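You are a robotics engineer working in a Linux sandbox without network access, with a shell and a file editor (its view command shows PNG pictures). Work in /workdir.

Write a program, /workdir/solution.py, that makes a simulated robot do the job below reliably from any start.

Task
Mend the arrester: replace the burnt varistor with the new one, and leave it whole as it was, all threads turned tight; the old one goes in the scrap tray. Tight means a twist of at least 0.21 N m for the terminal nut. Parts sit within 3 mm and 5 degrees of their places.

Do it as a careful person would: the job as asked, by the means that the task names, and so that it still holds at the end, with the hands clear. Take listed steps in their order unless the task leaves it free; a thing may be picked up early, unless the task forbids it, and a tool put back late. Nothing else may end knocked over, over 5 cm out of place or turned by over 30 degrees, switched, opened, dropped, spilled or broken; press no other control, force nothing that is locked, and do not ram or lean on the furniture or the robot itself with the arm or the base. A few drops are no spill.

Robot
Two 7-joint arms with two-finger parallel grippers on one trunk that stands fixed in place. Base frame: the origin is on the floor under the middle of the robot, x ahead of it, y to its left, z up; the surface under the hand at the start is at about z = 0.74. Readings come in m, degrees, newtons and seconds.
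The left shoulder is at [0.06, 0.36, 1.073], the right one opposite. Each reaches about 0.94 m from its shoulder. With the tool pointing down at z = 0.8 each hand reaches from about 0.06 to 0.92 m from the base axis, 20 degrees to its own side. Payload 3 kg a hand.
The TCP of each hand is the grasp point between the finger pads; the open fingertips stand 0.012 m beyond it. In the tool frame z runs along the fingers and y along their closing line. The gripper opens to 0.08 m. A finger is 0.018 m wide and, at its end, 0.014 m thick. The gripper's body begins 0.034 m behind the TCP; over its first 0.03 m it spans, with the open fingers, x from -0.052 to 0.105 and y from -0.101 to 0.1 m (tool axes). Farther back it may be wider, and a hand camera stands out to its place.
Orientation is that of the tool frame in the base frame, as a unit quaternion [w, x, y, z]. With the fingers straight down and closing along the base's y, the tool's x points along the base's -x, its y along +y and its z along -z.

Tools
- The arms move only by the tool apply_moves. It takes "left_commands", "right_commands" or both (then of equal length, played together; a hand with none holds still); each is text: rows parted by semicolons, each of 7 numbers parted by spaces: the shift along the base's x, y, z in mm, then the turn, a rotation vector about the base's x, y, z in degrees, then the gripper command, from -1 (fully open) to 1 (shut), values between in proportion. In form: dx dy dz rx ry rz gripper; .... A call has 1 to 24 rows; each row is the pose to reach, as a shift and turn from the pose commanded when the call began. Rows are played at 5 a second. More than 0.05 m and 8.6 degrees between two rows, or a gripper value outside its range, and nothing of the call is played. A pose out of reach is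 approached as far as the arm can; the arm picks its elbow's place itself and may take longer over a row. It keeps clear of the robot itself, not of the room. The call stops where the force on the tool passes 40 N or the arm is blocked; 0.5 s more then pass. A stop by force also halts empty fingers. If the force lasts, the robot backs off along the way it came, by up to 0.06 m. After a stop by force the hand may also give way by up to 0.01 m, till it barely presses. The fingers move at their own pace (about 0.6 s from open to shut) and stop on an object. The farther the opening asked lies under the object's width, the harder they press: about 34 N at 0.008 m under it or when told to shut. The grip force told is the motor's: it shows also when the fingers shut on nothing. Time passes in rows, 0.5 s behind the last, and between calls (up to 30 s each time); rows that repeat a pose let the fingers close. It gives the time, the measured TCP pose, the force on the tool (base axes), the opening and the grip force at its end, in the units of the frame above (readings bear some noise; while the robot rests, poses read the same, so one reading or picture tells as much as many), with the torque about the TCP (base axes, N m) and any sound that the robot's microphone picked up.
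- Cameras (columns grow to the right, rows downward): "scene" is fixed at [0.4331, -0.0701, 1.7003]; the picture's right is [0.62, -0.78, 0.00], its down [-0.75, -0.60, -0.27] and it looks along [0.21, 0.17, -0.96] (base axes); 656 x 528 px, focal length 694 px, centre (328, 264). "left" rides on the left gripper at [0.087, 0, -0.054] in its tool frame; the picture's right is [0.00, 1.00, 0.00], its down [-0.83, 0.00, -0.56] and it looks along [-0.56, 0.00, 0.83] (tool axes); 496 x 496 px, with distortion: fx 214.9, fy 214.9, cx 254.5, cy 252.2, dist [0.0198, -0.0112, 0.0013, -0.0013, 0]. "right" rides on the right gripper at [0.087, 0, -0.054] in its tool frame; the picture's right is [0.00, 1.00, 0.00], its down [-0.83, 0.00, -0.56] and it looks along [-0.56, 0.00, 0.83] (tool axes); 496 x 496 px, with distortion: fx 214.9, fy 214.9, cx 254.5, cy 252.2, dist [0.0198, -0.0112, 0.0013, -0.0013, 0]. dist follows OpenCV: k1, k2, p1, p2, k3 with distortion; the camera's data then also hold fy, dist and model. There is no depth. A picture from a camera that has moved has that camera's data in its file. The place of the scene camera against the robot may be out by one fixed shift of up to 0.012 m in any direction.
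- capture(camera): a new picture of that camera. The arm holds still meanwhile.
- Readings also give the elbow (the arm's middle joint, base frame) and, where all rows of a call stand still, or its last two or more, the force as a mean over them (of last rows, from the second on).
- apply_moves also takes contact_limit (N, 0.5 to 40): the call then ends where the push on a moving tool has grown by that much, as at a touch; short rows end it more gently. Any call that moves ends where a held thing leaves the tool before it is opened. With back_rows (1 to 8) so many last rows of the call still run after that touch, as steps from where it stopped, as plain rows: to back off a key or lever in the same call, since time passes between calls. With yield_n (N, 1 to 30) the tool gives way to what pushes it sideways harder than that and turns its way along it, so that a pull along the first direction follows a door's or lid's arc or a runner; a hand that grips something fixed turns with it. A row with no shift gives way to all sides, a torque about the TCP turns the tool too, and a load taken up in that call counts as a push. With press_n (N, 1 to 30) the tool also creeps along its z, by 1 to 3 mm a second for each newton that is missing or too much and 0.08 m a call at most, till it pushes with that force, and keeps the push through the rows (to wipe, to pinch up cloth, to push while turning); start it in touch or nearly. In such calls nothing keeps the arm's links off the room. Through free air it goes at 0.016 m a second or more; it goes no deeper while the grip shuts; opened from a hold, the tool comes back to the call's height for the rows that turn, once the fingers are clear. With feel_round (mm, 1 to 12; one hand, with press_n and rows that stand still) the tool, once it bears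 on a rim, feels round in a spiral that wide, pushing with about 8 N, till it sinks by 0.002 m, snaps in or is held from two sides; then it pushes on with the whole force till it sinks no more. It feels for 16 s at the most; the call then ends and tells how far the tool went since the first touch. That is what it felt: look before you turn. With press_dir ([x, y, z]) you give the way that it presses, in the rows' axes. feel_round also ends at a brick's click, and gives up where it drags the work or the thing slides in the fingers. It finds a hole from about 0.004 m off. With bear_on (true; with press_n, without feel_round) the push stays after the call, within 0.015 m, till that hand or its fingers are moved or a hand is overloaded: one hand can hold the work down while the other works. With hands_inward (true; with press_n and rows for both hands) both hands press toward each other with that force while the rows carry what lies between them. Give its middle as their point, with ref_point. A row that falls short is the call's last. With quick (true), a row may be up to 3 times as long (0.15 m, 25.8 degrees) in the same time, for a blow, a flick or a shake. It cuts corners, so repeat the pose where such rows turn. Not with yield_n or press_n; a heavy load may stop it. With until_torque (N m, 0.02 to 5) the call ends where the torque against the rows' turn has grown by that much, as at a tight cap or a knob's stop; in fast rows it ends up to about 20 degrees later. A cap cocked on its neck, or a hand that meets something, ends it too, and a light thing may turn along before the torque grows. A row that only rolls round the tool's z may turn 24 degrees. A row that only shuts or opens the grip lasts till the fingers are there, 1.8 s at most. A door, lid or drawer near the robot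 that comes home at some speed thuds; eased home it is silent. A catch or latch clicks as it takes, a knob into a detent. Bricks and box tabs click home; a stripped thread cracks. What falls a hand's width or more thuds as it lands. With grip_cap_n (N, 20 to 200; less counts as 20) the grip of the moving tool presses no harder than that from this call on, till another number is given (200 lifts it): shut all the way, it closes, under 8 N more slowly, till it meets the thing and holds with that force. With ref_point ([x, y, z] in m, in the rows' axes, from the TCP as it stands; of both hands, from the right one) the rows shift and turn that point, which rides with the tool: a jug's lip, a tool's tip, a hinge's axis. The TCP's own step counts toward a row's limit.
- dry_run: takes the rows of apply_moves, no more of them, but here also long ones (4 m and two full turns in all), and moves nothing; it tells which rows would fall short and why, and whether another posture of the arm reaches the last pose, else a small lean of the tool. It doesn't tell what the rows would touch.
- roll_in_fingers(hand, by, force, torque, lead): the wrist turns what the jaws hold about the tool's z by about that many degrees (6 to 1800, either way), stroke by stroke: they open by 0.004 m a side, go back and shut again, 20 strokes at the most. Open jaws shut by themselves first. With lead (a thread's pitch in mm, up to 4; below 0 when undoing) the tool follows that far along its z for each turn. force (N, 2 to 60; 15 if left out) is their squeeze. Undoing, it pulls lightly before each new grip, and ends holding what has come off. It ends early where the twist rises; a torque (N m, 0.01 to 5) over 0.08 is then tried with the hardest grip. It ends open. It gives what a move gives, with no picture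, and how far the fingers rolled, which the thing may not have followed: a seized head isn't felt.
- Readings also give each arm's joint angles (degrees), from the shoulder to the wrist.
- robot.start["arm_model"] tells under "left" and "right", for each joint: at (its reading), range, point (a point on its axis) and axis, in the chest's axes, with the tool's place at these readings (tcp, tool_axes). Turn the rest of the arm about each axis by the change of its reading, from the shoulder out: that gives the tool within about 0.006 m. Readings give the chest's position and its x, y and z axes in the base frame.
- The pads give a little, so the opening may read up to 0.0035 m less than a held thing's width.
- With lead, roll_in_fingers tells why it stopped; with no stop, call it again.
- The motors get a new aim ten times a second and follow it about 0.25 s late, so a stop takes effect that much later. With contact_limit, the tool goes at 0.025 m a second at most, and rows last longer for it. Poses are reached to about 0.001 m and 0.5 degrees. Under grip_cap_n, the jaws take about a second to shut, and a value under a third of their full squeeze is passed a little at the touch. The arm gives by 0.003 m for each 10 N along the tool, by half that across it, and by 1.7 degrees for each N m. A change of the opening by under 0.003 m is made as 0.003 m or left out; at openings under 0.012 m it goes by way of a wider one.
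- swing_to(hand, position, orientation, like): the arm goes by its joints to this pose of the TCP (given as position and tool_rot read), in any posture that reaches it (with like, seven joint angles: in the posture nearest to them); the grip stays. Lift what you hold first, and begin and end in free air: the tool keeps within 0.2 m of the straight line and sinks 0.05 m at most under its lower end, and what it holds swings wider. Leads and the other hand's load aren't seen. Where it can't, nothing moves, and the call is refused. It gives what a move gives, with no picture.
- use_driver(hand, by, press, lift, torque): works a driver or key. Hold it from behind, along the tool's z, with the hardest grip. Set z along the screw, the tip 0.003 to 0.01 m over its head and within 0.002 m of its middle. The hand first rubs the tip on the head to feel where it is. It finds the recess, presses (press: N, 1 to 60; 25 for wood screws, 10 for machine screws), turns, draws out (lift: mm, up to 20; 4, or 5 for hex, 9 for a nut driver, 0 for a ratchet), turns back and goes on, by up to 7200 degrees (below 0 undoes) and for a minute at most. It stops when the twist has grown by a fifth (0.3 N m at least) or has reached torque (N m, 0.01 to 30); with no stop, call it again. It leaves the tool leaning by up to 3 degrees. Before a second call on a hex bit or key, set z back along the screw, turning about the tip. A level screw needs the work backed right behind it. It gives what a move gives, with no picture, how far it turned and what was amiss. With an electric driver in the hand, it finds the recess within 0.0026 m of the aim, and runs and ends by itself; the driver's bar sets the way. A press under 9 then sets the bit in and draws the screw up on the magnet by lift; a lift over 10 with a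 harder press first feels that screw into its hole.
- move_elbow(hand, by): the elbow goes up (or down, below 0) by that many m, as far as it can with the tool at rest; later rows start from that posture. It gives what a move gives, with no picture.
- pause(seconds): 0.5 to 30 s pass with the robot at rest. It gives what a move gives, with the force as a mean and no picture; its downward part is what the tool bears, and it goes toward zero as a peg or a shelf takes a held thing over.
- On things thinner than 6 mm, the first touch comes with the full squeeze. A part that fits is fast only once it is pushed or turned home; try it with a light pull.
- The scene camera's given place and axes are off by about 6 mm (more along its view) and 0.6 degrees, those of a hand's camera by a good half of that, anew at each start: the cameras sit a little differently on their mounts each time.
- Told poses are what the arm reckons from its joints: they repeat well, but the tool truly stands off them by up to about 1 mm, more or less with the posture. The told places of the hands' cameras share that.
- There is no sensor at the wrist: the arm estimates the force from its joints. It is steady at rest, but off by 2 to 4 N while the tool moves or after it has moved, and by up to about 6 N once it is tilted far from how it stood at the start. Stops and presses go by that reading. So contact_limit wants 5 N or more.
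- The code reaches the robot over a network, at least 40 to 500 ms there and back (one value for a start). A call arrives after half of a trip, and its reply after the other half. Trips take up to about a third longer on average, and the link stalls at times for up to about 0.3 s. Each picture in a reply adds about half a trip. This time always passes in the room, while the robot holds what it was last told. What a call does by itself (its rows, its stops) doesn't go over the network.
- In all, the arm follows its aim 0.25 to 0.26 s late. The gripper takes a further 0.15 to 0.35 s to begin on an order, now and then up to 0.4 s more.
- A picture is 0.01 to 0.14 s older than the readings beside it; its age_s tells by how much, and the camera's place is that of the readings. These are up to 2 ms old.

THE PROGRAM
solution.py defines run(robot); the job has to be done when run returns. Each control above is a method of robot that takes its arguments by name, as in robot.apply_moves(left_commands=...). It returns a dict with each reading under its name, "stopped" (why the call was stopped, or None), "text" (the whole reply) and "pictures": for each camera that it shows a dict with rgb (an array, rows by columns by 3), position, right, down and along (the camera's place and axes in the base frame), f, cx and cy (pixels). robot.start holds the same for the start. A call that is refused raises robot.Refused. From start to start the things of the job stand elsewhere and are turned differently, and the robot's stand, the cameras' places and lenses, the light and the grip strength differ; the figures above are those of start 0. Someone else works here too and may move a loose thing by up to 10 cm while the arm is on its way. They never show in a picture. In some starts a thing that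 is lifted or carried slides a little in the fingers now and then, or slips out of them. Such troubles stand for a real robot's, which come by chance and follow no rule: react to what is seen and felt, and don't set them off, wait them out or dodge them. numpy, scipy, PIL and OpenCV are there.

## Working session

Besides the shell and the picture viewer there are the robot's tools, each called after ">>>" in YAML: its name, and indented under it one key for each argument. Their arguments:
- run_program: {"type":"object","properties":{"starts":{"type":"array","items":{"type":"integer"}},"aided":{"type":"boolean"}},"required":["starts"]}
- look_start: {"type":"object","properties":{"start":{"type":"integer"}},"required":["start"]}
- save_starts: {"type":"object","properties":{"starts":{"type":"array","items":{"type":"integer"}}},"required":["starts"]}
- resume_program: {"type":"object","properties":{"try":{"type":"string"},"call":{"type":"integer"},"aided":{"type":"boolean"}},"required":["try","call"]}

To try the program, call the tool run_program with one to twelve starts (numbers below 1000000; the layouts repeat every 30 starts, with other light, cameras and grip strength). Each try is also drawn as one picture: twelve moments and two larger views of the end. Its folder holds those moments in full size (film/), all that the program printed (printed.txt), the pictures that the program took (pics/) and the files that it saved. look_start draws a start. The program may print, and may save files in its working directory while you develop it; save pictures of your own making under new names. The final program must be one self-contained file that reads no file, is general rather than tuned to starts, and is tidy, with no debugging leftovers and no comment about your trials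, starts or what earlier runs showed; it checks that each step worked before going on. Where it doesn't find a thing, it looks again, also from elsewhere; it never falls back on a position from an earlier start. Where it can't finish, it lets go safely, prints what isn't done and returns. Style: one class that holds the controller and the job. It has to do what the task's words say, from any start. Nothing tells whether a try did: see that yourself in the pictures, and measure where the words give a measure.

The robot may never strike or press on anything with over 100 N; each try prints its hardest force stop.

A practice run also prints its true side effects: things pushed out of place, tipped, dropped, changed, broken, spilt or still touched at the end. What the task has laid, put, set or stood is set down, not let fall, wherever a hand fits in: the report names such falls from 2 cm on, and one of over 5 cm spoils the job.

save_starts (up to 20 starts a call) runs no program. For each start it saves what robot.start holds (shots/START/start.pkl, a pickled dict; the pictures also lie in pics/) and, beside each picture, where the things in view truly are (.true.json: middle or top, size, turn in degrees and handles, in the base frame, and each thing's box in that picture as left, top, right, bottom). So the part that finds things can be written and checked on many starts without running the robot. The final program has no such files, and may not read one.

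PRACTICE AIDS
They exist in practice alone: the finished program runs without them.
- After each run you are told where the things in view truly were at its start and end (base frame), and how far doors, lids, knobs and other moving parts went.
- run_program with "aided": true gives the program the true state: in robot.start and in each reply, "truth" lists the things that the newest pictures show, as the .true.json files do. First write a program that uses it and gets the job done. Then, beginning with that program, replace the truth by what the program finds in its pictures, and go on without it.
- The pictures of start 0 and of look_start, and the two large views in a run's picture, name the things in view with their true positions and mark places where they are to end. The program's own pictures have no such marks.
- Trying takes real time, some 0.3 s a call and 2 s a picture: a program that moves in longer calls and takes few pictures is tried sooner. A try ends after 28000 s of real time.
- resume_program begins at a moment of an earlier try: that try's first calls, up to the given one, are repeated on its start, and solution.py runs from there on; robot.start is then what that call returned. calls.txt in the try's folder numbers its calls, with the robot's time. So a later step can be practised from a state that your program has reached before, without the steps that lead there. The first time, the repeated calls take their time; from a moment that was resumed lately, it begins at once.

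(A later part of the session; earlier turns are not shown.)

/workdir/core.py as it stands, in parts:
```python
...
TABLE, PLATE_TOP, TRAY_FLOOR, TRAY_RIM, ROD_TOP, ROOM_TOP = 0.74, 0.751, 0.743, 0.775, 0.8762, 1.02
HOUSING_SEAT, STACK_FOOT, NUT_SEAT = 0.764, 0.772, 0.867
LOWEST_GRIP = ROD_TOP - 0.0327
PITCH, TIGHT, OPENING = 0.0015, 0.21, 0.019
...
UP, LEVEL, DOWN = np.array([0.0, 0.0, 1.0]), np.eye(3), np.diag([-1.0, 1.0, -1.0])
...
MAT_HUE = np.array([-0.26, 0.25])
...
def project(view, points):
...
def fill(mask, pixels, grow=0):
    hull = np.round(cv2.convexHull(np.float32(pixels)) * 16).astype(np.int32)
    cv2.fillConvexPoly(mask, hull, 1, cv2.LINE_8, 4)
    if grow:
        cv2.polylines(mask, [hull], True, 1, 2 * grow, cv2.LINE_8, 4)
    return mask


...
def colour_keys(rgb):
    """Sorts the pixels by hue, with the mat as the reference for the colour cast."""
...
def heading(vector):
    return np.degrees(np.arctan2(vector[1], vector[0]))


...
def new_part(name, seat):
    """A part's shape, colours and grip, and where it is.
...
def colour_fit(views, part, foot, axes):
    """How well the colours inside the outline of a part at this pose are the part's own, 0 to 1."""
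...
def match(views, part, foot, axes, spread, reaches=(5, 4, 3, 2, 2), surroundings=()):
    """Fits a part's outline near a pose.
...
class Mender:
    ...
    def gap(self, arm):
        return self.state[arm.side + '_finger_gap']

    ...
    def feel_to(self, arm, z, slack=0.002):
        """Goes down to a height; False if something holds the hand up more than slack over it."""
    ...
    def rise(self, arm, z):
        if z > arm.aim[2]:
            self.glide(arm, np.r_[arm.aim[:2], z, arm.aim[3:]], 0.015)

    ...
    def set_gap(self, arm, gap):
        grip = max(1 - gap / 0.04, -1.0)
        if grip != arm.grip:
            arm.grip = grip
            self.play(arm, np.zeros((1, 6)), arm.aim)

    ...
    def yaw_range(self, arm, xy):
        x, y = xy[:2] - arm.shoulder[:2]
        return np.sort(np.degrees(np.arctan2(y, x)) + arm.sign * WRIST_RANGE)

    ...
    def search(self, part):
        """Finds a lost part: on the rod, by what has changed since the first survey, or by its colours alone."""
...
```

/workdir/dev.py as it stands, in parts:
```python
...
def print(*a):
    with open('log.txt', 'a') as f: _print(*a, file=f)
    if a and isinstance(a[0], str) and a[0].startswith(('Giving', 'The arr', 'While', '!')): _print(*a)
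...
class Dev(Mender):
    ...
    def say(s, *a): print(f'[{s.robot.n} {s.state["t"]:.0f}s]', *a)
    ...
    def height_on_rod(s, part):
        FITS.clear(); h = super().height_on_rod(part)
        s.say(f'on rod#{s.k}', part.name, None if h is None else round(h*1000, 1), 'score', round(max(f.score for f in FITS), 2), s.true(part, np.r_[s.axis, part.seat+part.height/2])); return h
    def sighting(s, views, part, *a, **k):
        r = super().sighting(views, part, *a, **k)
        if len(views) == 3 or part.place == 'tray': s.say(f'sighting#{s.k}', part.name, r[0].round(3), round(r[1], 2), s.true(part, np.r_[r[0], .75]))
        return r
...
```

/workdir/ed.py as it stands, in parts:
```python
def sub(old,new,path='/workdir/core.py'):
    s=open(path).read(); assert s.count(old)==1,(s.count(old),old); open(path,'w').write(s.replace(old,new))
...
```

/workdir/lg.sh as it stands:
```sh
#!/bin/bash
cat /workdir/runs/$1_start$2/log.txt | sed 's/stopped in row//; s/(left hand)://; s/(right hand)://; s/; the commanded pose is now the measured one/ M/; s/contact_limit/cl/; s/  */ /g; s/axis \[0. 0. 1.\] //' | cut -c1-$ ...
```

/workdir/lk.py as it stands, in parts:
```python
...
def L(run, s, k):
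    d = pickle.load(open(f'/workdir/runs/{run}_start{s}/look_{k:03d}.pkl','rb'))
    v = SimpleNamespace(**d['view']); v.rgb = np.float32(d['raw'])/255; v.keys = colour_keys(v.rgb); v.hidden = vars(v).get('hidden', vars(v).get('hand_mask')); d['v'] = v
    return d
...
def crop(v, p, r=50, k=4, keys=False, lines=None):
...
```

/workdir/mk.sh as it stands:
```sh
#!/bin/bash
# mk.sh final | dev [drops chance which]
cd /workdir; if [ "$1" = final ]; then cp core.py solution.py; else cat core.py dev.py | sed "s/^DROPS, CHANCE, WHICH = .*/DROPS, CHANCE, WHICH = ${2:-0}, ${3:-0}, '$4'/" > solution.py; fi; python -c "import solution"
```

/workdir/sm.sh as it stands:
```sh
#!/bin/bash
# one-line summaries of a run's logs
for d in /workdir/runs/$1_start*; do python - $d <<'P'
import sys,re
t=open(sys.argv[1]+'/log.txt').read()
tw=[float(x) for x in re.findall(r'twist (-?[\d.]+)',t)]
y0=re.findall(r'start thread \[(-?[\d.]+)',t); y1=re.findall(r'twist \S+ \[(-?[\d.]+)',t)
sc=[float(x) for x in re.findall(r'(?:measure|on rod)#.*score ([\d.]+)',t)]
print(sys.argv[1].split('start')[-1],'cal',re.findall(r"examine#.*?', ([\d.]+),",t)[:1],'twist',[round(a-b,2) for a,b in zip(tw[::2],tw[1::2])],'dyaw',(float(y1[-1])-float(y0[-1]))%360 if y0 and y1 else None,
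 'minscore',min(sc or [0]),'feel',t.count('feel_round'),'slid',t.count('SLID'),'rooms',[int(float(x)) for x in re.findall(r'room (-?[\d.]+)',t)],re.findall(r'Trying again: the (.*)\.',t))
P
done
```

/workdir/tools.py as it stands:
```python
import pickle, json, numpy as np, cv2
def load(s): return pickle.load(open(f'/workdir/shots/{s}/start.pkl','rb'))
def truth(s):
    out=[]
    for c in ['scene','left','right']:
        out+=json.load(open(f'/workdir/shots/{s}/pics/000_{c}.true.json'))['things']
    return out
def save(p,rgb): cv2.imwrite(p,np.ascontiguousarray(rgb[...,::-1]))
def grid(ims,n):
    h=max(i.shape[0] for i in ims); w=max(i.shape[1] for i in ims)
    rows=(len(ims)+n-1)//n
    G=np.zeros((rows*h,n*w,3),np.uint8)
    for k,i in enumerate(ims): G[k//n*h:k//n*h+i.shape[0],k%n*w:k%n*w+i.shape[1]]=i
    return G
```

View /workdir/v/a.png

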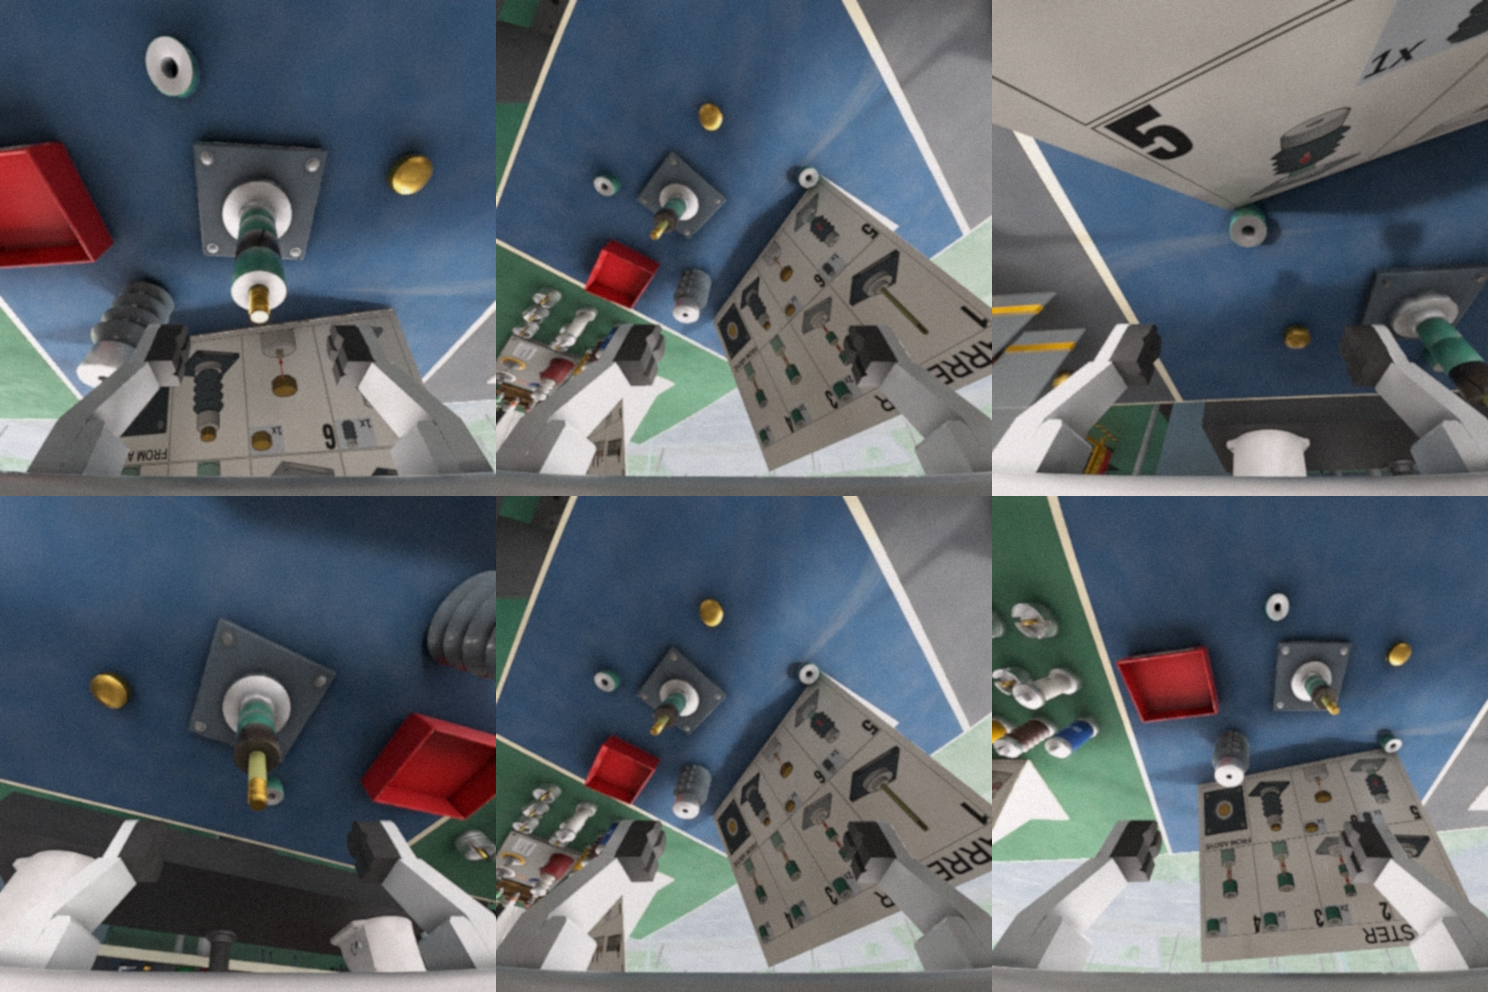

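```bash
cd /workdir && cat > pj.py <<'E'
import json, cv2, numpy as np
from lk import *
def P(run, s, k, side='left'):
    j=json.load(open(f'/workdir/runs/{run}_start{s}/pics/{k:03d}_{side}.json')); rgb=cv2.imread(f'/workdir/runs/{run}_start{s}/pics/{k:03d}_{side}.png')[...,::-1]
    v=SimpleNamespace(rgb=np.float32(rgb)/255,dist=j['dist'],focal=np.array([j['f'],j['fy']]),centre=np.array([j['cx'],j['cy']])-.5,position=np.array(j['position']),
        axes=Rotation.from_matrix(np.transpose([j['right'],j['down'],j['along']])).as_matrix())
    v.hidden=np.zeros(rgb.shape[:2],np.uint8); v.keys=colour_keys(v.rgb); return v
E
python - <<'E'
from pj import *
v=P('026',44,160); b=new_part('burnt varistor',.816)
ims=[crop(v,[.5,.18,.827],50,5),crop(v,[.5,.18,.827],50,5,True)]
for z in (.816,.82):
    f=match([v],b,np.r_[.5,.18,z],LEVEL,[.003,.003,.003]); print(f.foot,f.score,colour_fit([v],b,f.foot,f.axes))
ims.append(crop(v,[.5,.18,.827],50,5,False,b.points+f.foot))
save('v/a.png',grid(ims,3))
level=np.log(cv2.GaussianBlur(v.rgb,(0,0),1.)+.02); hue=level[...,::2]-level[...,1:2]
mat=np.linalg.norm(hue-MAT_HUE,axis=2)<.15; print(mat.mean(), np.median(hue[mat],0))
m=fill(np.zeros_like(v.hidden),project(v,b.points+f.foot))>0
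print(np.percentile(hue[m],[10,50,90],axis=0), {k:x[m].mean().round(2) for k,x in v.keys.items()}, v.rgb[m].mean(0))
E
```

```text
[0.49956877 0.17831594 0.81713434] 0.5648854961832062 1.0
[0.50005658 0.17855532 0.81778408] 0.5681818181818182 1.0
0.5185313150364204 [-0.28349388  0.25490224]
[[-0.02007182 -0.44029582]
 [ 0.0713743  -0.13957417]
 [ 0.12453661  0.003285  ]] {'mat': np.float64(0.0), 'red': np.float64(0.0), 'green': np.float64(0.02), 'gold': np.float64(0.3), 'grey': np.float64(0.68)} [0.2631008  0.25179732 0.19606844]
```

View /workdir/v/a.png

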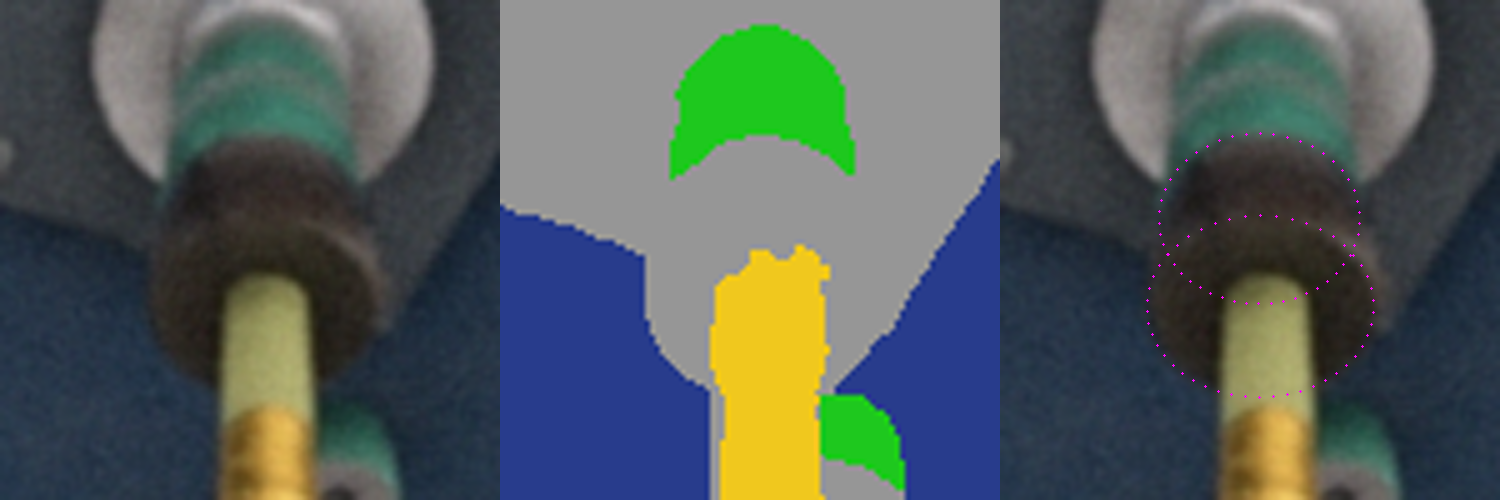

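```bash
cd /workdir && python - <<'E'
import glob,re,collections
D=collections.defaultdict(list)
for f in glob.glob('runs/02[1-5]_start*/log.txt'):
    for m in re.finditer(r'on rod#\d+ (.*?) (None|-?[\d.]+) score ([\d.]+) (.*)',open(f).read()):
        e=re.findall(r'-?[\d.]+',m[4]); there=bool(e) and abs(float(e[0]))<3 and abs(float(e[1]))<3 and abs(float(e[2]))<15
        D[m[1],there].append(float(m[3]))
for k in sorted(D): print(k,sorted(D[k]))
E
cat ed.py
```

```text
('burnt varistor', True) [0.7]
('housing', True) [0.6, 0.62, 0.66, 0.73, 0.74, 0.75, 0.75, 0.78, 0.78, 0.78, 0.79, 0.79, 0.79, 0.8, 0.83, 0.86, 0.87, 0.88, 0.89]
('new varistor', True) [0.69, 0.72, 0.73, 0.74, 0.74, 0.77, 0.77, 0.79, 0.79, 0.8, 0.8, 0.81, 0.82, 0.82, 0.82, 0.83, 0.84, 0.84, 0.85, 0.85]
('nut', True) [0.68, 0.71, 0.74, 0.78, 0.78, 0.78, 0.78, 0.83, 0.83, 0.83, 0.83, 0.84, 0.85, 0.86, 0.86, 0.86, 0.86, 0.89, 0.96]
('varistor', True) [0.61, 0.66, 0.69, 0.7, 0.71, 0.72, 0.74, 0.75, 0.75, 0.75, 0.77, 0.77, 0.77, 0.78, 0.8, 0.82, 0.83, 0.87, 0.87, 0.88]
def sub(old,new,path='/workdir/core.py'):
    s=open(path).read(); assert s.count(old)==1,(s.count(old),old); open(path,'w').write(s.replace(old,new))
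def method(name,new,path='/workdir/core.py'):
    import re
    s=open(path).read(); m=re.search(r'^( *)def '+name+r'\(',s,re.M); ind=m.group(1)
    e=re.compile(r'\n+(?='+ind+r'(def |# )|(def|class) )').search(s,m.end())
    open(path,'w').write(s[:m.start()]+new.rstrip('\n')+s[e.start():])
```

```bash
cd /workdir && cat > t9.py <<'E'
import glob,re,collections
from lk import *
D=collections.defaultdict(list)
nxt={'new varistor':('varistor',.838),'varistor':('housing',HOUSING_SEAT),'housing':('nut',NUT_SEAT)}
for f in glob.glob('runs/02[45]_start*/log.txt'):
    run,s=re.search(r'(\d+)_start(\d+)',f).groups()
    for m in re.finditer(r'on rod#(\d+) (.*?) (-?[\d.]+) score',open(f).read()):
        if m[2] not in nxt: continue
        d=L(run,s,int(m[1])); axis=d['me']['axis']; part=new_part(*nxt[m[2]])
        best=max((match([d['v']],part,np.r_[axis,z],LEVEL,[.0003,.0003,.003]) for z in np.arange(part.seat,ROD_TOP+.004,.004)[:16]),key=lambda f:f.score)
        D[part.name].append((round(float(best.score),2),round(float(best.foot[2]-part.seat)*1000)))
for k in D: print(k,sorted(D[k]))
E
python t9.py
```

```text
varistor [(0.01, -1), (0.02, -1), (0.09, 0), (0.09, 1), (0.1, -2), (0.1, -1), (0.11, 1), (0.13, -1), (0.13, 0), (0.23, -3)]
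housing [(0.16, 7), (0.17, 8), (0.18, -1), (0.19, 27), (0.2, -1), (0.22, 0), (0.22, 1), (0.23, 47), (0.25, 26), (0.26, 1), (0.27, 7)]
nut [(0.02, -2), (0.02, 2), (0.02, 4), (0.02, 12), (0.03, -3), (0.03, 8), (0.03, 8), (0.04, 1), (0.06, 0), (0.06, 4)]
```

```bash
cd /workdir && python - <<'E'
from ed import sub
sub("""        return best.foot[2] - part.seat if best.score > 0.5 else None
""","""        return best.foot[2] - part.seat if best.score > 0.42 else None

    def felt_on_rod(self, part):
        \"\"\"Closes the fingers a little where a varistor has its seat; True if they meet it there.\"\"\"
        arm = self.main
        self.set_gap(arm, part.width + OPENING)
        if self.feel_to(arm, max(part.seat + part.hold, LOWEST_GRIP)):
            self.set_gap(arm, part.width - 0.008)
        met = abs(self.gap(arm) - part.width) < 0.004
        self.set_gap(arm, 0.08)
        self.rise(arm, ROD_TOP + 0.03)
        return met
""")
sub("""            lift = self.height_on_rod(part)
            if lift is not None:
                part.foot""","""            lift = self.height_on_rod(part)
            if part.reversible and (lift is None or lift < 0.01):
                lift = 0.0 if self.felt_on_rod(part) else None
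            if lift is not None:
                part.foot""")
sub("""        drawbacks = [0.7 * (turn == 0) + 0.3 * (tilt != 0) + 0.02 * (tilt > 50) for _, tilt, turn in ways]
""","""        drawbacks = np.array([0.7 * (turn == 0) + 0.3 * (tilt != 0) + 0.02 * (tilt > 50) for _, tilt, turn in ways])
        if part is self.housing:
            low, high = self.yaw_range(self.main, self.axis)
            drawbacks += [0.05 * ((yaw - heading(part.axes[:, 0]) - low) % 360 > high - low) for yaw, _, _ in ways]
""")
E
cat >> dev.py <<'E'
E
python - <<'E'
from ed import sub
sub("    def sighting(s, views, part, *a, **k):","""    def felt_on_rod(s, part):
        r = super().felt_on_rod(part); s.say('felt on rod', part.name, r); return r
    def sighting(s, views, part, *a, **k):""",'/workdir/dev.py')
E
./mk.sh dev
```

```text
(no output)
```

>>> run_program:
  starts: [44,30,32,33,34,35,36,37,38,40,41,50]
  aided: true

```text
start 44: the program ran to its end; ended at 526 s after 291 calls; force stops 0; side effects: none; picture: runs/027_start44/film.png
truly, at the start (base frame, m): varistor middle [0.401, 0.118, 0.751], turned -7.0 degrees; arrester housing middle [0.5, 0.18, 0.815], turned -90.0 degrees; terminal nut middle [0.5, 0.18, 0.876], turned -90.0 degrees; scrap tray top [0.51, -0.043, 0.743], turned -82.0 degrees; scrap tray middle [0.51, -0.043, 0.757], turned -82.0 degrees; blue capacitor middle [0.59, -0.22, 0.787], turned -102.0 degrees; tail resistor middle [0.505, -0.22, 0.787], turned -75.0 degrees; leaflet middle [0.78, 0.194, 0.873], turned -75.0 degrees; spark guard middle [0.52, 0.615, 0.824], turned -90.0 degrees; support insulator middle [0.59, -0.3, 0.787], turned -82.0 degrees; dome nut middle [0.38, 0.58, 0.752], turned -90.0 degrees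; connecting cup middle [0.42, -0.22, 0.757], turned -98.0 degrees
truly, at the end (base frame, m): arrester housing middle [0.5, 0.179, 0.815], turned -90.0 degrees; terminal nut middle [0.5, 0.18, 0.876], turned 95.0 degrees; burnt varistor middle [0.505, -0.042, 0.754], turned -140.0 degrees; scrap tray top [0.51, -0.043, 0.743], turned -82.0 degrees; connecting cup middle [0.42, -0.38, 0.757], turned -90.0 degrees; connecting cup middle [0.505, -0.38, 0.757], turned -80.0 degrees; yellow capacitor middle [0.59, -0.38, 0.787], turned -95.0 degrees; connecting cup middle [0.42, -0.3, 0.757], turned -70.0 degrees; connecting cup middle [0.505, -0.3, 0.757], turned -105.0 degrees; support insulator middle [0.59, -0.3, 0.787], turned -82.0 degrees; tail resistor middle [0.505, -0.22, 0.787], turned -75.0 degrees; connecting cup middle [0.42, -0.22, 0.757], turned -98.0 degrees
The arrester is mended.

start 30: the program ran to its end; ended at 642 s after 448 calls; force stops 0; side effects: none; picture: runs/027_start30/film.png
truly, at the start (base frame, m): varistor middle [0.677, 0.212, 0.751], turned 163.0 degrees; arrester housing middle [0.7, 0.08, 0.815], turned -90.0 degrees; terminal nut middle [0.7, 0.08, 0.876], turned -90.0 degrees; scrap tray top [0.679, -0.126, 0.743], turned -114.0 degrees; scrap tray middle [0.679, -0.126, 0.757], turned -114.0 degrees; connecting cup middle [0.62, -0.32, 0.757], turned -98.0 degrees; tail resistor middle [0.705, -0.32, 0.787], turned -75.0 degrees; spark guard middle [0.72, 0.515, 0.824], turned -90.0 degrees; connecting cup middle [0.62, -0.4, 0.757], turned -70.0 degrees; blue capacitor middle [0.79, -0.32, 0.787], turned -102.0 degrees; dome nut middle [0.58, 0.48, 0.752], turned -90.0 degrees; connecting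 cup middle [0.705, -0.4, 0.757], turned -105.0 degrees; support insulator middle [0.79, -0.4, 0.787], turned -82.0 degrees; connecting cup middle [0.62, -0.48, 0.757], turned -90.0 degrees; dome nut middle [0.58, 0.555, 0.752], turned -90.0 degrees
truly, at the end (base frame, m): arrester housing middle [0.7, 0.079, 0.815], turned -90.0 degrees; terminal nut middle [0.7, 0.08, 0.876], turned 159.0 degrees; burnt varistor middle [0.671, -0.117, 0.754], turned -120.0 degrees; scrap tray top [0.679, -0.126, 0.743], turned -114.0 degrees; connecting cup middle [0.62, -0.48, 0.757], turned -90.0 degrees; connecting cup middle [0.62, -0.4, 0.757], turned -70.0 degrees; connecting cup middle [0.62, -0.32, 0.757], turned -98.0 degrees
The arrester is mended.

start 32: the program ran to its end; ended at 1009 s after 620 calls; force stops 0; side effects: none; picture: runs/027_start32/film.png
truly, at the start (base frame, m): varistor middle [0.697, 0.149, 0.751], turned 82.0 degrees; arrester housing middle [0.65, -0.07, 0.815], turned -90.0 degrees; terminal nut middle [0.65, -0.07, 0.876], turned -90.0 degrees; scrap tray top [0.547, -0.223, 0.743], turned -97.0 degrees; tail resistor middle [0.655, -0.47, 0.787], turned -75.0 degrees; scrap tray middle [0.547, -0.223, 0.757], turned -97.0 degrees; blue capacitor middle [0.74, -0.47, 0.787], turned -102.0 degrees; spark guard middle [0.67, 0.365, 0.824], turned -90.0 degrees; connecting cup middle [0.57, -0.47, 0.757], turned -98.0 degrees; dome nut middle [0.53, 0.33, 0.752], turned -90.0 degrees; support insulator middle [0.74, -0.55, 0.787], turned -82.0 degrees; connecting cup middle [0.57, -0.55, 0.757], turned -70.0 degrees; connecting cup middle [0.655, -0.55, 0.757], turned -105.0 degrees; dome nut middle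 [0.53, 0.405, 0.752], turned -90.0 degrees; yellow capacitor middle [0.74, -0.63, 0.787], turned -95.0 degrees
truly, at the end (base frame, m): arrester housing middle [0.65, -0.071, 0.815], turned -92.0 degrees; terminal nut middle [0.65, -0.07, 0.876], turned 174.0 degrees; burnt varistor middle [0.559, -0.216, 0.754], turned -59.0 degrees; scrap tray top [0.547, -0.223, 0.743], turned -97.0 degrees; dome nut middle [0.53, 0.405, 0.752], turned -90.0 degrees; spark guard middle [0.67, 0.365, 0.824], turned -90.0 degrees; connecting cup middle [0.57, -0.47, 0.757], turned -98.0 degrees; dome nut middle [0.53, 0.33, 0.752], turned -90.0 degrees; connecting cup middle [0.57, -0.55, 0.757], turned -70.0 degrees; tail resistor middle [0.655, -0.47, 0.787], turned -75.0 degrees; connecting cup middle [0.57, -0.63, 0.757], turned -90.0 degrees
The arrester is mended.

start 33: the program ran to its end; ended at 505 s after 279 calls; force stops 0; side effects: none; picture: runs/027_start33/film.png
truly, at the start (base frame, m): varistor middle [0.585, 0.133, 0.751], turned 119.0 degrees; arrester housing middle [0.7, 0.18, 0.815], turned -90.0 degrees; terminal nut middle [0.7, 0.18, 0.876], turned -90.0 degrees; scrap tray top [0.699, -0.038, 0.743], turned -79.0 degrees; tail resistor middle [0.705, -0.22, 0.787], turned -75.0 degrees; connecting cup middle [0.62, -0.22, 0.757], turned -98.0 degrees; connecting cup middle [0.62, -0.3, 0.757], turned -70.0 degrees; scrap tray middle [0.699, -0.038, 0.757], turned -79.0 degrees; blue capacitor middle [0.79, -0.22, 0.787], turned -102.0 degrees; connecting cup middle [0.705, -0.3, 0.757], turned -105.0 degrees; support insulator middle [0.79, -0.3, 0.787], turned -82.0 degrees; connecting cup middle [0.62, -0.38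, 0.757], turned -90.0 degrees
truly, at the end (base frame, m): arrester housing middle [0.701, 0.179, 0.815], turned -90.0 degrees; terminal nut middle [0.7, 0.18, 0.876], turned 103.0 degrees; burnt varistor middle [0.715, -0.027, 0.754], turned -50.0 degrees; scrap tray top [0.699, -0.038, 0.743], turned -79.0 degrees; dome nut middle [0.58, 0.58, 0.752], turned -90.0 degrees; connecting cup middle [0.62, -0.38, 0.757], turned -90.0 degrees
The arrester is mended.

start 34: the program ran to its end; ended at 479 s after 265 calls; force stops 0; side effects: none; picture: runs/027_start34/film.png
truly, at the start (base frame, m): varistor middle [0.643, 0.128, 0.751], turned 102.0 degrees; arrester housing middle [0.6, -0.02, 0.815], turned -90.0 degrees; terminal nut middle [0.6, -0.02, 0.876], turned -90.0 degrees; scrap tray top [0.565, -0.225, 0.743], turned -82.0 degrees; tail resistor middle [0.605, -0.42, 0.787], turned -75.0 degrees; blue capacitor middle [0.69, -0.42, 0.787], turned -102.0 degrees; spark guard middle [0.62, 0.415, 0.824], turned -90.0 degrees; support insulator middle [0.69, -0.5, 0.787], turned -82.0 degrees; connecting cup middle [0.52, -0.42, 0.757], turned -98.0 degrees; scrap tray middle [0.565, -0.225, 0.757], turned -82.0 degrees; connecting cup middle [0.605, -0.5, 0.757], turned -105.0 degrees; dome nut middle [0.48, 0.38, 0.752], turned -90.0 degrees; connecting cup middle [0.52, -0.5, 0.757], turned -70.0 degrees; yellow capacitor middle [0.69, -0.58, 0.787], turned -95.0 degrees; connecting cup middle [0.605, -0.58, 0.757], turned -80.0 degrees
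truly, at the end (base frame, m): arrester housing middle [0.6, -0.02, 0.815], turned -91.0 degrees; terminal nut middle [0.6, -0.02, 0.876], turned 67.0 degrees; burnt varistor middle [0.555, -0.231, 0.754], turned -117.0 degrees; scrap tray top [0.566, -0.225, 0.743], turned -82.0 degrees; spark guard middle [0.62, 0.415, 0.824], turned -90.0 degrees; dome nut middle [0.48, 0.455, 0.752], turned -90.0 degrees; dome nut middle [0.48, 0.38, 0.752], turned -90.0 degrees; connecting cup middle [0.52, -0.42, 0.757], turned -98.0 degrees; connecting cup middle [0.52, -0.5, 0.757], turned -70.0 degrees; tail resistor middle [0.605, -0.42, 0.787], turned -75.0 degrees; connecting cup middle [0.52, -0.58, 0.757], turned -90.0 degrees; connecting cup middle [0.605, -0.5, 0.757], turned -105.0 degrees; connecting cup middle [0.605, -0.58, 0.757], turned -80.0 degrees; blue capacitor middle [0.69, -0.42, 0.787], turned -102.0 degrees; support insulator middle [0.69, -0.5, 0.787], turned -82.0 degrees
The arrester is mended.

start 35: the program ran to its end; ended at 467 s after 256 calls; force stops 0; side effects: none; picture: runs/027_start35/film.png
truly, at the start (base frame, m): varistor middle [0.725, 0.24, 0.751], turned -155.0 degrees; arrester housing middle [0.7, 0.13, 0.815], turned -90.0 degrees; terminal nut middle [0.7, 0.13, 0.876], turned -90.0 degrees; scrap tray top [0.651, -0.088, 0.743], turned -99.0 degrees; scrap tray middle [0.651, -0.088, 0.757], turned -99.0 degrees; spark guard middle [0.72, 0.565, 0.824], turned -90.0 degrees; tail resistor middle [0.705, -0.27, 0.787], turned -75.0 degrees; connecting cup middle [0.62, -0.27, 0.757], turned -98.0 degrees; dome nut middle [0.58, 0.53, 0.752], turned -90.0 degrees
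truly, at the end (base frame, m): arrester housing middle [0.7, 0.129, 0.815], turned -90.0 degrees; terminal nut middle [0.7, 0.13, 0.876], turned 103.0 degrees; burnt varistor middle [0.663, -0.1, 0.754], turned -100.0 degrees; scrap tray top [0.651, -0.088, 0.743], turned -99.0 degrees; dome nut middle [0.58, 0.53, 0.752], turned -90.0 degrees; connecting cup middle [0.62, -0.43, 0.757], turned -90.0 degrees; connecting cup middle [0.62, -0.35, 0.757], turned -70.0 degrees; spark guard middle [0.72, 0.565, 0.824], turned -90.0 degrees
The arrester is mended.

start 36: the program ran to its end; ended at 951 s after 583 calls; force stops 0; side effects: none; picture: runs/027_start36/film.png
truly, at the start (base frame, m): varistor middle [0.471, 0.041, 0.751], turned -76.0 degrees; arrester housing middle [0.55, 0.03, 0.815], turned -90.0 degrees; terminal nut middle [0.55, 0.03, 0.876], turned -90.0 degrees; scrap tray top [0.593, -0.141, 0.743], turned -99.0 degrees; spark guard middle [0.57, 0.465, 0.824], turned -90.0 degrees; tail resistor middle [0.555, -0.37, 0.787], turned -75.0 degrees; blue capacitor middle [0.64, -0.37, 0.787], turned -102.0 degrees; scrap tray middle [0.593, -0.141, 0.757], turned -99.0 degrees; leaflet middle [0.782, -0.039, 0.873], turned -86.0 degrees; dome nut middle [0.43, 0.43, 0.752], turned -90.0 degrees; support insulator middle [0.64, -0.45, 0.787], turned -82.0 degrees; connecting cup middle [0.47, -0.37, 0.757], turned -98.0 degrees; dome nut middle [0.43, 0.505, 0.752], turned -90.0 degrees; connecting cup middle [0.555, -0.45, 0.757], turned -105.0 degrees; connecting cup middle [0.47, -0.45, 0.757], turned -70.0 degrees; yellow capacitor middle [0.64, -0.53, 0.787], turned -95.0 degrees
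truly, at the end (base frame, m): varistor middle [0.55, 0.03, 0.783], turned -90.0 degrees; varistor middle [0.55, 0.03, 0.805], turned -90.0 degrees; varistor middle [0.471, 0.041, 0.751], turned -76.0 degrees; varistor middle [0.44, 0.12, 0.751], turned -30.0 degrees; arrester housing middle [0.461, -0.089, 0.791], turned -90.0 degrees; terminal nut middle [0.511, 0.16, 0.749], turned -150.0 degrees; burnt varistor middle [0.611, -0.139, 0.754], turned -50.0 degrees; scrap tray top [0.593, -0.141, 0.743], turned -99.0 degrees; spark guard middle [0.57, 0.465, 0.824], turned -90.0 degrees; dome nut middle [0.43, 0.43, 0.752], turned -90.0 degrees; dome nut middle [0.43, 0.505, 0.752], turned -90.0 degrees; connecting cup middle [0.47, -0.45, 0.757], turned -70.0 degrees; tail resistor middle [0.555, -0.37, 0.787], turned -75.0 degrees; connecting cup middle [0.47, -0.37, 0.757], turned -98.0 degrees; connecting cup middle [0.47, -0.53, 0.757], turned -90.0 degrees; connecting cup middle [0.555, -0.45, 0.757], turned -105.0 degrees
Giving up: the new varistor does not get to the arrester. Not done: fit the new varistor, close the arrester, tighten the nut.

start 37: the program ran to its end; ended at 436 s after 262 calls; force stops 0; side effects: none; picture: runs/027_start37/film.png
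truly, at the start (base frame, m): varistor middle [0.551, 0.124, 0.751], turned -71.0 degrees; arrester housing middle [0.5, -0.02, 0.815], turned -90.0 degrees; terminal nut middle [0.5, -0.02, 0.876], turned -90.0 degrees; scrap tray top [0.423, -0.169, 0.743], turned -104.0 degrees; blue capacitor middle [0.59, -0.42, 0.787], turned -102.0 degrees; tail resistor middle [0.505, -0.42, 0.787], turned -75.0 degrees; spark guard middle [0.52, 0.415, 0.824], turned -90.0 degrees; support insulator middle [0.59, -0.5, 0.787], turned -82.0 degrees; leaflet middle [0.745, -0.132, 0.873], turned -81.0 degrees; yellow capacitor middle [0.59, -0.58, 0.787], turned -95.0 degrees; connecting cup middle [0.505, -0.5, 0.757], turned -105.0 degrees; connecting cup middle [0.42, -0.42, 0.757], turned -98.0 degrees; connecting cup middle [0.42, -0.5, 0.757], turned -70.0 degrees
truly, at the end (base frame, m): arrester housing middle [0.5, -0.02, 0.815], turned -90.0 degrees; terminal nut middle [0.5, -0.02, 0.876], turned 109.0 degrees; burnt varistor middle [0.441, -0.16, 0.754], turned -40.0 degrees; scrap tray top [0.424, -0.169, 0.743], turned -104.0 degrees; spark guard middle [0.52, 0.415, 0.824], turned -90.0 degrees; tail resistor middle [0.505, -0.42, 0.787], turned -75.0 degrees; dome nut middle [0.38, 0.455, 0.752], turned -90.0 degrees; connecting cup middle [0.42, -0.42, 0.757], turned -98.0 degrees; connecting cup middle [0.42, -0.5, 0.757], turned -70.0 degrees; dome nut middle [0.38, 0.38, 0.752], turned -90.0 degrees; connecting cup middle [0.505, -0.5, 0.757], turned -105.0 degrees; blue capacitor middle [0.59, -0.42, 0.787], turned -102.0 degrees; support insulator middle [0.59, -0.5, 0.787], turned -82.0 degrees; connecting cup middle [0.42, -0.58, 0.757], turned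 -90.0 degrees; connecting cup middle [0.505, -0.58, 0.757], turned -80.0 degrees; yellow capacitor middle [0.59, -0.58, 0.787], turned -95.0 degrees
The arrester is mended.

start 38: the program ran to its end; ended at 470 s after 261 calls; force stops 0; side effects: none; picture: runs/027_start38/film.png
truly, at the start (base frame, m): varistor middle [0.541, 0.219, 0.751], turned 78.0 degrees; arrester housing middle [0.65, 0.13, 0.815], turned -90.0 degrees; terminal nut middle [0.65, 0.13, 0.876], turned -90.0 degrees; scrap tray top [0.673, -0.061, 0.743], turned -104.0 degrees; tail resistor middle [0.655, -0.27, 0.787], turned -75.0 degrees; scrap tray middle [0.673, -0.061, 0.757], turned -104.0 degrees; connecting cup middle [0.57, -0.27, 0.757], turned -98.0 degrees; blue capacitor middle [0.74, -0.27, 0.787], turned -102.0 degrees; connecting cup middle [0.57, -0.35, 0.757], turned -70.0 degrees; support insulator middle [0.74, -0.35, 0.787], turned -82.0 degrees; connecting cup middle [0.655, -0.35, 0.757], turned -105.0 degrees
truly, at the end (base frame, m): arrester housing middle [0.65, 0.129, 0.815], turned -89.0 degrees; terminal nut middle [0.65, 0.13, 0.876], turned 91.0 degrees; burnt varistor middle [0.67, -0.057, 0.754], turned -170.0 degrees; scrap tray top [0.674, -0.061, 0.743], turned -104.0 degrees; dome nut middle [0.53, 0.53, 0.752], turned -90.0 degrees; connecting cup middle [0.57, -0.43, 0.757], turned -90.0 degrees; spark guard middle [0.67, 0.565, 0.824], turned -90.0 degrees; connecting cup middle [0.57, -0.35, 0.757], turned -70.0 degrees; dome nut middle [0.53, 0.605, 0.752], turned -90.0 degrees; connecting cup middle [0.57, -0.27, 0.757], turned -98.0 degrees
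The arrester is mended.

start 40: the program ran to its end; ended at 530 s after 262 calls; force stops 0; side effects: none; picture: runs/027_start40/film.png
truly, at the start (base frame, m): varistor middle [0.538, 0.207, 0.751], turned -99.0 degrees; arrester housing middle [0.7, 0.13, 0.815], turned -90.0 degrees; terminal nut middle [0.7, 0.13, 0.876], turned -90.0 degrees; scrap tray top [0.621, -0.087, 0.743], turned -95.0 degrees; tail resistor middle [0.705, -0.27, 0.787], turned -75.0 degrees; scrap tray middle [0.621, -0.087, 0.757], turned -95.0 degrees; dome nut middle [0.58, 0.53, 0.752], turned -90.0 degrees; spark guard middle [0.72, 0.565, 0.824], turned -90.0 degrees; connecting cup middle [0.62, -0.27, 0.757], turned -98.0 degrees; blue capacitor middle [0.79, -0.27, 0.787], turned -102.0 degrees
truly, at the end (base frame, m): arrester housing middle [0.701, 0.13, 0.815], turned -92.0 degrees; terminal nut middle [0.7, 0.13, 0.876], turned -121.0 degrees; burnt varistor middle [0.617, -0.084, 0.754], turned -170.0 degrees; scrap tray top [0.622, -0.087, 0.743], turned -95.0 degrees; dome nut middle [0.58, 0.53, 0.752], turned -90.0 degrees; connecting cup middle [0.62, -0.43, 0.757], turned -90.0 degrees; connecting cup middle [0.62, -0.35, 0.757], turned -70.0 degrees; spark guard middle [0.72, 0.565, 0.824], turned -90.0 degrees
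The arrester is mended.

start 41: the program ran to its end; ended at 433 s after 258 calls; force stops 0; side effects: none; picture: runs/027_start41/film.png
truly, at the start (base frame, m): varistor middle [0.608, 0.145, 0.751], turned 50.0 degrees; arrester housing middle [0.65, 0.03, 0.815], turned -90.0 degrees; terminal nut middle [0.65, 0.03, 0.876], turned -90.0 degrees; scrap tray top [0.599, -0.157, 0.743], turned -121.0 degrees; scrap tray middle [0.599, -0.157, 0.757], turned -121.0 degrees; tail resistor middle [0.655, -0.37, 0.787], turned -75.0 degrees; blue capacitor middle [0.74, -0.37, 0.787], turned -102.0 degrees; spark guard middle [0.67, 0.465, 0.824], turned -90.0 degrees; dome nut middle [0.53, 0.43, 0.752], turned -90.0 degrees; connecting cup middle [0.57, -0.37, 0.757], turned -98.0 degrees; support insulator middle [0.74, -0.45, 0.787], turned -82.0 degrees; connecting cup middle [0.655, -0.45, 0.757], turned -105.0 degrees; dome nut middle [0.53, 0.505, 0.752], turned -90.0 degrees; leaflet middle [0.899, 0.065, 0.873], turned -82.0 degrees; connecting cup middle [0.57, -0.45, 0.757], turned -70.0 degrees
truly, at the end (base frame, m): arrester housing middle [0.65, 0.029, 0.815], turned -90.0 degrees; terminal nut middle [0.65, 0.03, 0.876], turned 97.0 degrees; burnt varistor middle [0.604, -0.158, 0.754], turned -60.0 degrees; scrap tray top [0.599, -0.157, 0.743], turned -121.0 degrees; dome nut middle [0.53, 0.43, 0.752], turned -90.0 degrees; spark guard middle [0.67, 0.465, 0.824], turned -90.0 degrees; connecting cup middle [0.57, -0.45, 0.757], turned -70.0 degrees; connecting cup middle [0.57, -0.37, 0.757], turned -98.0 degrees; connecting cup middle [0.57, -0.53, 0.757], turned -90.0 degrees; tail resistor middle [0.655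, -0.37, 0.787], turned -75.0 degrees; connecting cup middle [0.655, -0.45, 0.757], turned -105.0 degrees
The arrester is mended.

start 50: the program ran to its end; ended at 438 s after 259 calls; force stops 0; side effects: none; picture: runs/027_start50/film.png
truly, at the start (base frame, m): varistor middle [0.703, -0.022, 0.751], turned -53.0 degrees; arrester housing middle [0.65, 0.08, 0.815], turned -90.0 degrees; terminal nut middle [0.65, 0.08, 0.876], turned -90.0 degrees; scrap tray top [0.554, -0.093, 0.743], turned -95.0 degrees; tail resistor middle [0.655, -0.32, 0.787], turned -75.0 degrees; scrap tray middle [0.554, -0.093, 0.757], turned -95.0 degrees; connecting cup middle [0.57, -0.32, 0.757], turned -98.0 degrees; blue capacitor middle [0.74, -0.32, 0.787], turned -102.0 degrees; spark guard middle [0.67, 0.515, 0.824], turned -90.0 degrees; connecting cup middle [0.57, -0.4, 0.757], turned -70.0 degrees; connecting cup middle [0.655, -0.4, 0.757], turned -105.0 degrees; support insulator middle [0.74, -0.4, 0.787], turned -82.0 degrees; dome nut middle [0.53, 0.48, 0.752], turned -90.0 degrees; connecting cup middle [0.57, -0.48, 0.757], turned -90.0 degrees; connecting cup middle [0.655, -0.48, 0.757], turned -80.0 degrees
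truly, at the end (base frame, m): arrester housing middle [0.65, 0.079, 0.815], turned -90.0 degrees; terminal nut middle [0.65, 0.08, 0.876], turned 98.0 degrees; burnt varistor middle [0.544, -0.096, 0.754], turned -90.0 degrees; scrap tray top [0.554, -0.093, 0.743], turned -95.0 degrees; spark guard middle [0.67, 0.515, 0.824], turned -90.0 degrees; connecting cup middle [0.57, -0.48, 0.757], turned -90.0 degrees; connecting cup middle [0.57, -0.4, 0.757], turned -70.0 degrees; connecting cup middle [0.57, -0.32, 0.757], turned -98.0 degrees; tail resistor middle [0.655, -0.32, 0.787], turned -75.0 degrees
The arrester is mended.
```

```bash
cd /workdir; ./sm.sh 027 | cut -c1-330; ./lg.sh 027 36 170 | grep -n "carry new" | head -2; ./lg.sh 027 36 170 | sed -n '1,4p;28,62p'
```

```text
30 cal ['0.78'] twist [0.45] dyaw 108.0 minscore 0.62 feel 0 slid 0 rooms [27, 64, 35, 8, 8, 8, 28, 28, 24, 35, 66, 33, 59, 33, 47, 36, 51, 60, 44] ['new varistor has moved', 'new varistor slipped out of the fingers', 'nut slipped out of the fingers', 'nut slipped out of the fingers']
32 cal ['0.83'] twist [0.52] dyaw 110.0 minscore 0.45 feel 1 slid 0 rooms [44, -22, -29, -25, -4, -4, 62, 78, 34, 67, 16, 8, 8, 25, 24, 24, 23, 67, 24, 16] ['nut slipped out of the fingers', 'fingers met something over the nut', 'fingers met something over the nut', 'fingers met something over the nut', 'fingers met something ov
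33 cal ['0.8'] twist [0.27] dyaw 108.0 minscore 0.58 feel 0 slid 0 rooms [33, 53, 28, 8, 8, 28, 32, 55, 33] ['varistor slipped out of the fingers']
34 cal ['0.82'] twist [0.46] dyaw 108.0 minscore 0.6 feel 0 slid 0 rooms [26, 53, 18, 8, 8, 35, 17, 67, 40] []
35 cal ['0.72'] twist [0.52] dyaw 103.0 minscore 0.67 feel 0 slid 0 rooms [26, 57, 19, 8, 8, 23, 19, 61, 33] []
36 cal ['0.84'] twist [] dyaw None minscore 0.85 feel 0 slid 0 rooms [38, 47, 27, 8, 8, -1, -2, -2, -2, -2, -2, -3, -2, -2, -2, -2, -2] ['fingers met something over the new varistor', 'fingers met something over the new varistor', 'fingers met something over the new varistor', 'fingers met something over the new varistor', 'fing
37 cal ['0.83'] twist [0.4] dyaw 108.0 minscore 0.81 feel 0 slid 0 rooms [25, 62, 20, 8, 8, 35, 20, 26, 63, 43] ['varistor has moved']
38 cal ['0.81'] twist [0.32] dyaw 110.0 minscore 0.68 feel 0 slid 0 rooms [25, 47, 28, 8, 8, 32, 28, 52, 43] []
40 cal ['0.7'] twist [0.4] dyaw 99.0 minscore 0.57 feel 0 slid 0 rooms [33, 47, 28, 8, 8, 41, 29, 47, 41] []
41 cal ['0.84'] twist [0.45] dyaw 107.0 minscore 0.72 feel 0 slid 0 rooms [26, 63, 19, 8, 8, 23, 35, 63, 30] []
44 cal ['0.73'] twist [0.4] dyaw 108.0 minscore 0.64 feel 0 slid 0 rooms [44, 67, 29, 8, 8, 30, 29, 27, 47, 39] ['varistor slipped out of the fingers']
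50 cal ['0.78'] twist [0.53] dyaw 107.0 minscore 0.64 feel 0 slid 0 rooms [39, 64, 23, 8, 8, 15, 23, 65, 39] []
32:[122 224s] == carry new varistor table -> arrester
41:[158 280s] == carry new varistor table -> arrester
[8 10s] sighting#3 nut [0.55 0.03] 0.74 err [ -3. -1.2 -126. ] tilt 0 yaw -90
[19 23s] examine#7 left nut [549.9 29.8 876. ] [('0/0', 0.84, 765)] err [-0.1 -0.2 0. ] tilt 0 yaw -90
[19 23s] sighting#7 new varistor [0.47 0.04] 0.81 err [-3.5 -2.2 -1. ] tilt 0 yaw -76
[19 23s] == carry nut arrester -> table
[115 215s] tray#12 True [0.611, -0.139] [0.593, -0.141, 0.757]
[115 215s] rest at [ 611. -139. 771. 21. 0. 0.] room 8.0
[118 221s] play {'cl': 7} [ 612.2 -139.8 770.9 21. -0.2 -0. ] F [-1.1, -0.7, 1.1] gap 0.029 13 touch; line
[122 224s] sighting#13 burnt varistor [ 0.62 -0.14] 0.89 err [ 7.8 2.8 -4. ] tilt 0 yaw -50
[122 224s] == carry new varistor table -> arrester
[123 226s] grip [468. 39. 756. 31. 0. 0.] then 0 room -1.0
[127 232s] measure#14 new varistor True [470.6 40.8 751. ] 0/0 score 0.95 err [-0.4 -0.2 0. ] tilt 0 yaw -76
[129 238s] play {'cl': 7} [470.9 40. 763. 31. 0.1 -0.1] F [-0.8, -0.1, -0.4] gap 0.049 22 touch; line
[130 240s] play {'cl': 7} [471. 39.8 763. 31. 0.1 -0.1] F [-1.2, -0.7, 0.5] gap 0.049 3 touch; line
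Trying again: the fingers met something over the new varistor.
[139 252s] sighting#17 new varistor [0.51 0.03] 0.01 err [ 39. -15.2 -1. ] tilt 0 yaw -76
[145 263s] sighting#20 new varistor [0.47 0.04] 0.76 err [ 1.8 -0.9 -1. ] tilt 0 yaw -76
[158 280s] examine#24 left new varistor [470.8 40.2 751.3] [('1/59', 0.82, 200), ('83/120', 0.41, -16)] err [-0.2 -0.8 0.3] tilt 0 yaw -76
[158 280s] == carry new varistor table -> arrester
[160 283s] grip [471. 40. 756. 27. 0. 0.] then 0 room -2.0
[165 291s] measure#25 new varistor True [470.8 40.5 751. ] 0/0 score 0.91 err [-0.2 -0.5 0. ] tilt 0 yaw -76
[166 297s] play {'cl': 7} [471.1 40.4 763.2 27.1 0.1 0. ] F [0.8, -1.1, 0.5] gap 0.049 21 touch; line
[167 298s] play {'cl': 7} [471.3 40.1 763. 27.1 -0.1 -0.2] F [0.1, -0.3, 0.6] gap 0.049 3 touch; line
Trying again: the fingers met something over the new varistor.
[176 312s] sighting#28 new varistor [0.51 0.03] 0.03 err [ 38.5 -11.1 -1. ] tilt 0 yaw -76
[182 322s] sighting#31 new varistor [0.47 0.04] 0.77 err [ 1.8 -2.1 -1. ] tilt 0 yaw -76
[197 342s] examine#35 left new varistor [470.8 40.6 750.7] [('1/-14', 0.8, 196), ('85/121', 0.43, -11)] err [-0.2 -0.4 -0.3] tilt 0 yaw -76
[197 342s] == carry new varistor table -> arrester
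[199 344s] grip [471. 41. 756. 27. 0. 0.] then 0 room -2.0
[204 352s] measure#36 new varistor True [470.8 40.6 751. ] 0/0 score 0.91 err [-0.2 -0.4 0. ] tilt 0 yaw -76
[206 359s] play {'cl': 7} [471.4 39.9 763.3 27.1 -0.4 0. ] F [1.1, -1.0, 0.3] gap 0.049 11 touch; line
[207 360s] play {'cl': 7} [471.4 39.6 763.3 27.1 -0.3 -0.1] F [1.4, -1.0, 0.2] gap 0.049 4 touch; line
Trying again: the fingers met something over the new varistor.
[216 373s] sighting#39 new varistor [0.51 0.04] 0.07 err [42.1 -0.2 -1. ] tilt 0 yaw -76
[222 383s] sighting#42 new varistor [0.47 0.04] 0.75 err [ 2.7 -0.7 -1. ] tilt 0 yaw -76
[235 401s] examine#46 left new varistor [470.9 40.7 751. ] [('1/-6', 0.84, 216), ('91/44', 0.47, 7)] err [-0.1 -0.3 0. ] tilt 0 yaw -76
[235 401s] == carry new varistor table -> arrester
[237 403s] grip [471. 41. 756. 27. 0. 0.] then 0 room -2.0
[242 411s] measure#47 new varistor True [471.1 40.9 751. ] 0/0 score 0.93 err [ 0.1 -0.1 0. ] tilt 0 yaw -76
[243 416s] play {'cl': 7} [471. 40.2 763.4 27.1 -0.1 -0.1] F [-0.6, -1.4, -0.2] gap 0.049 22 touch; line
```

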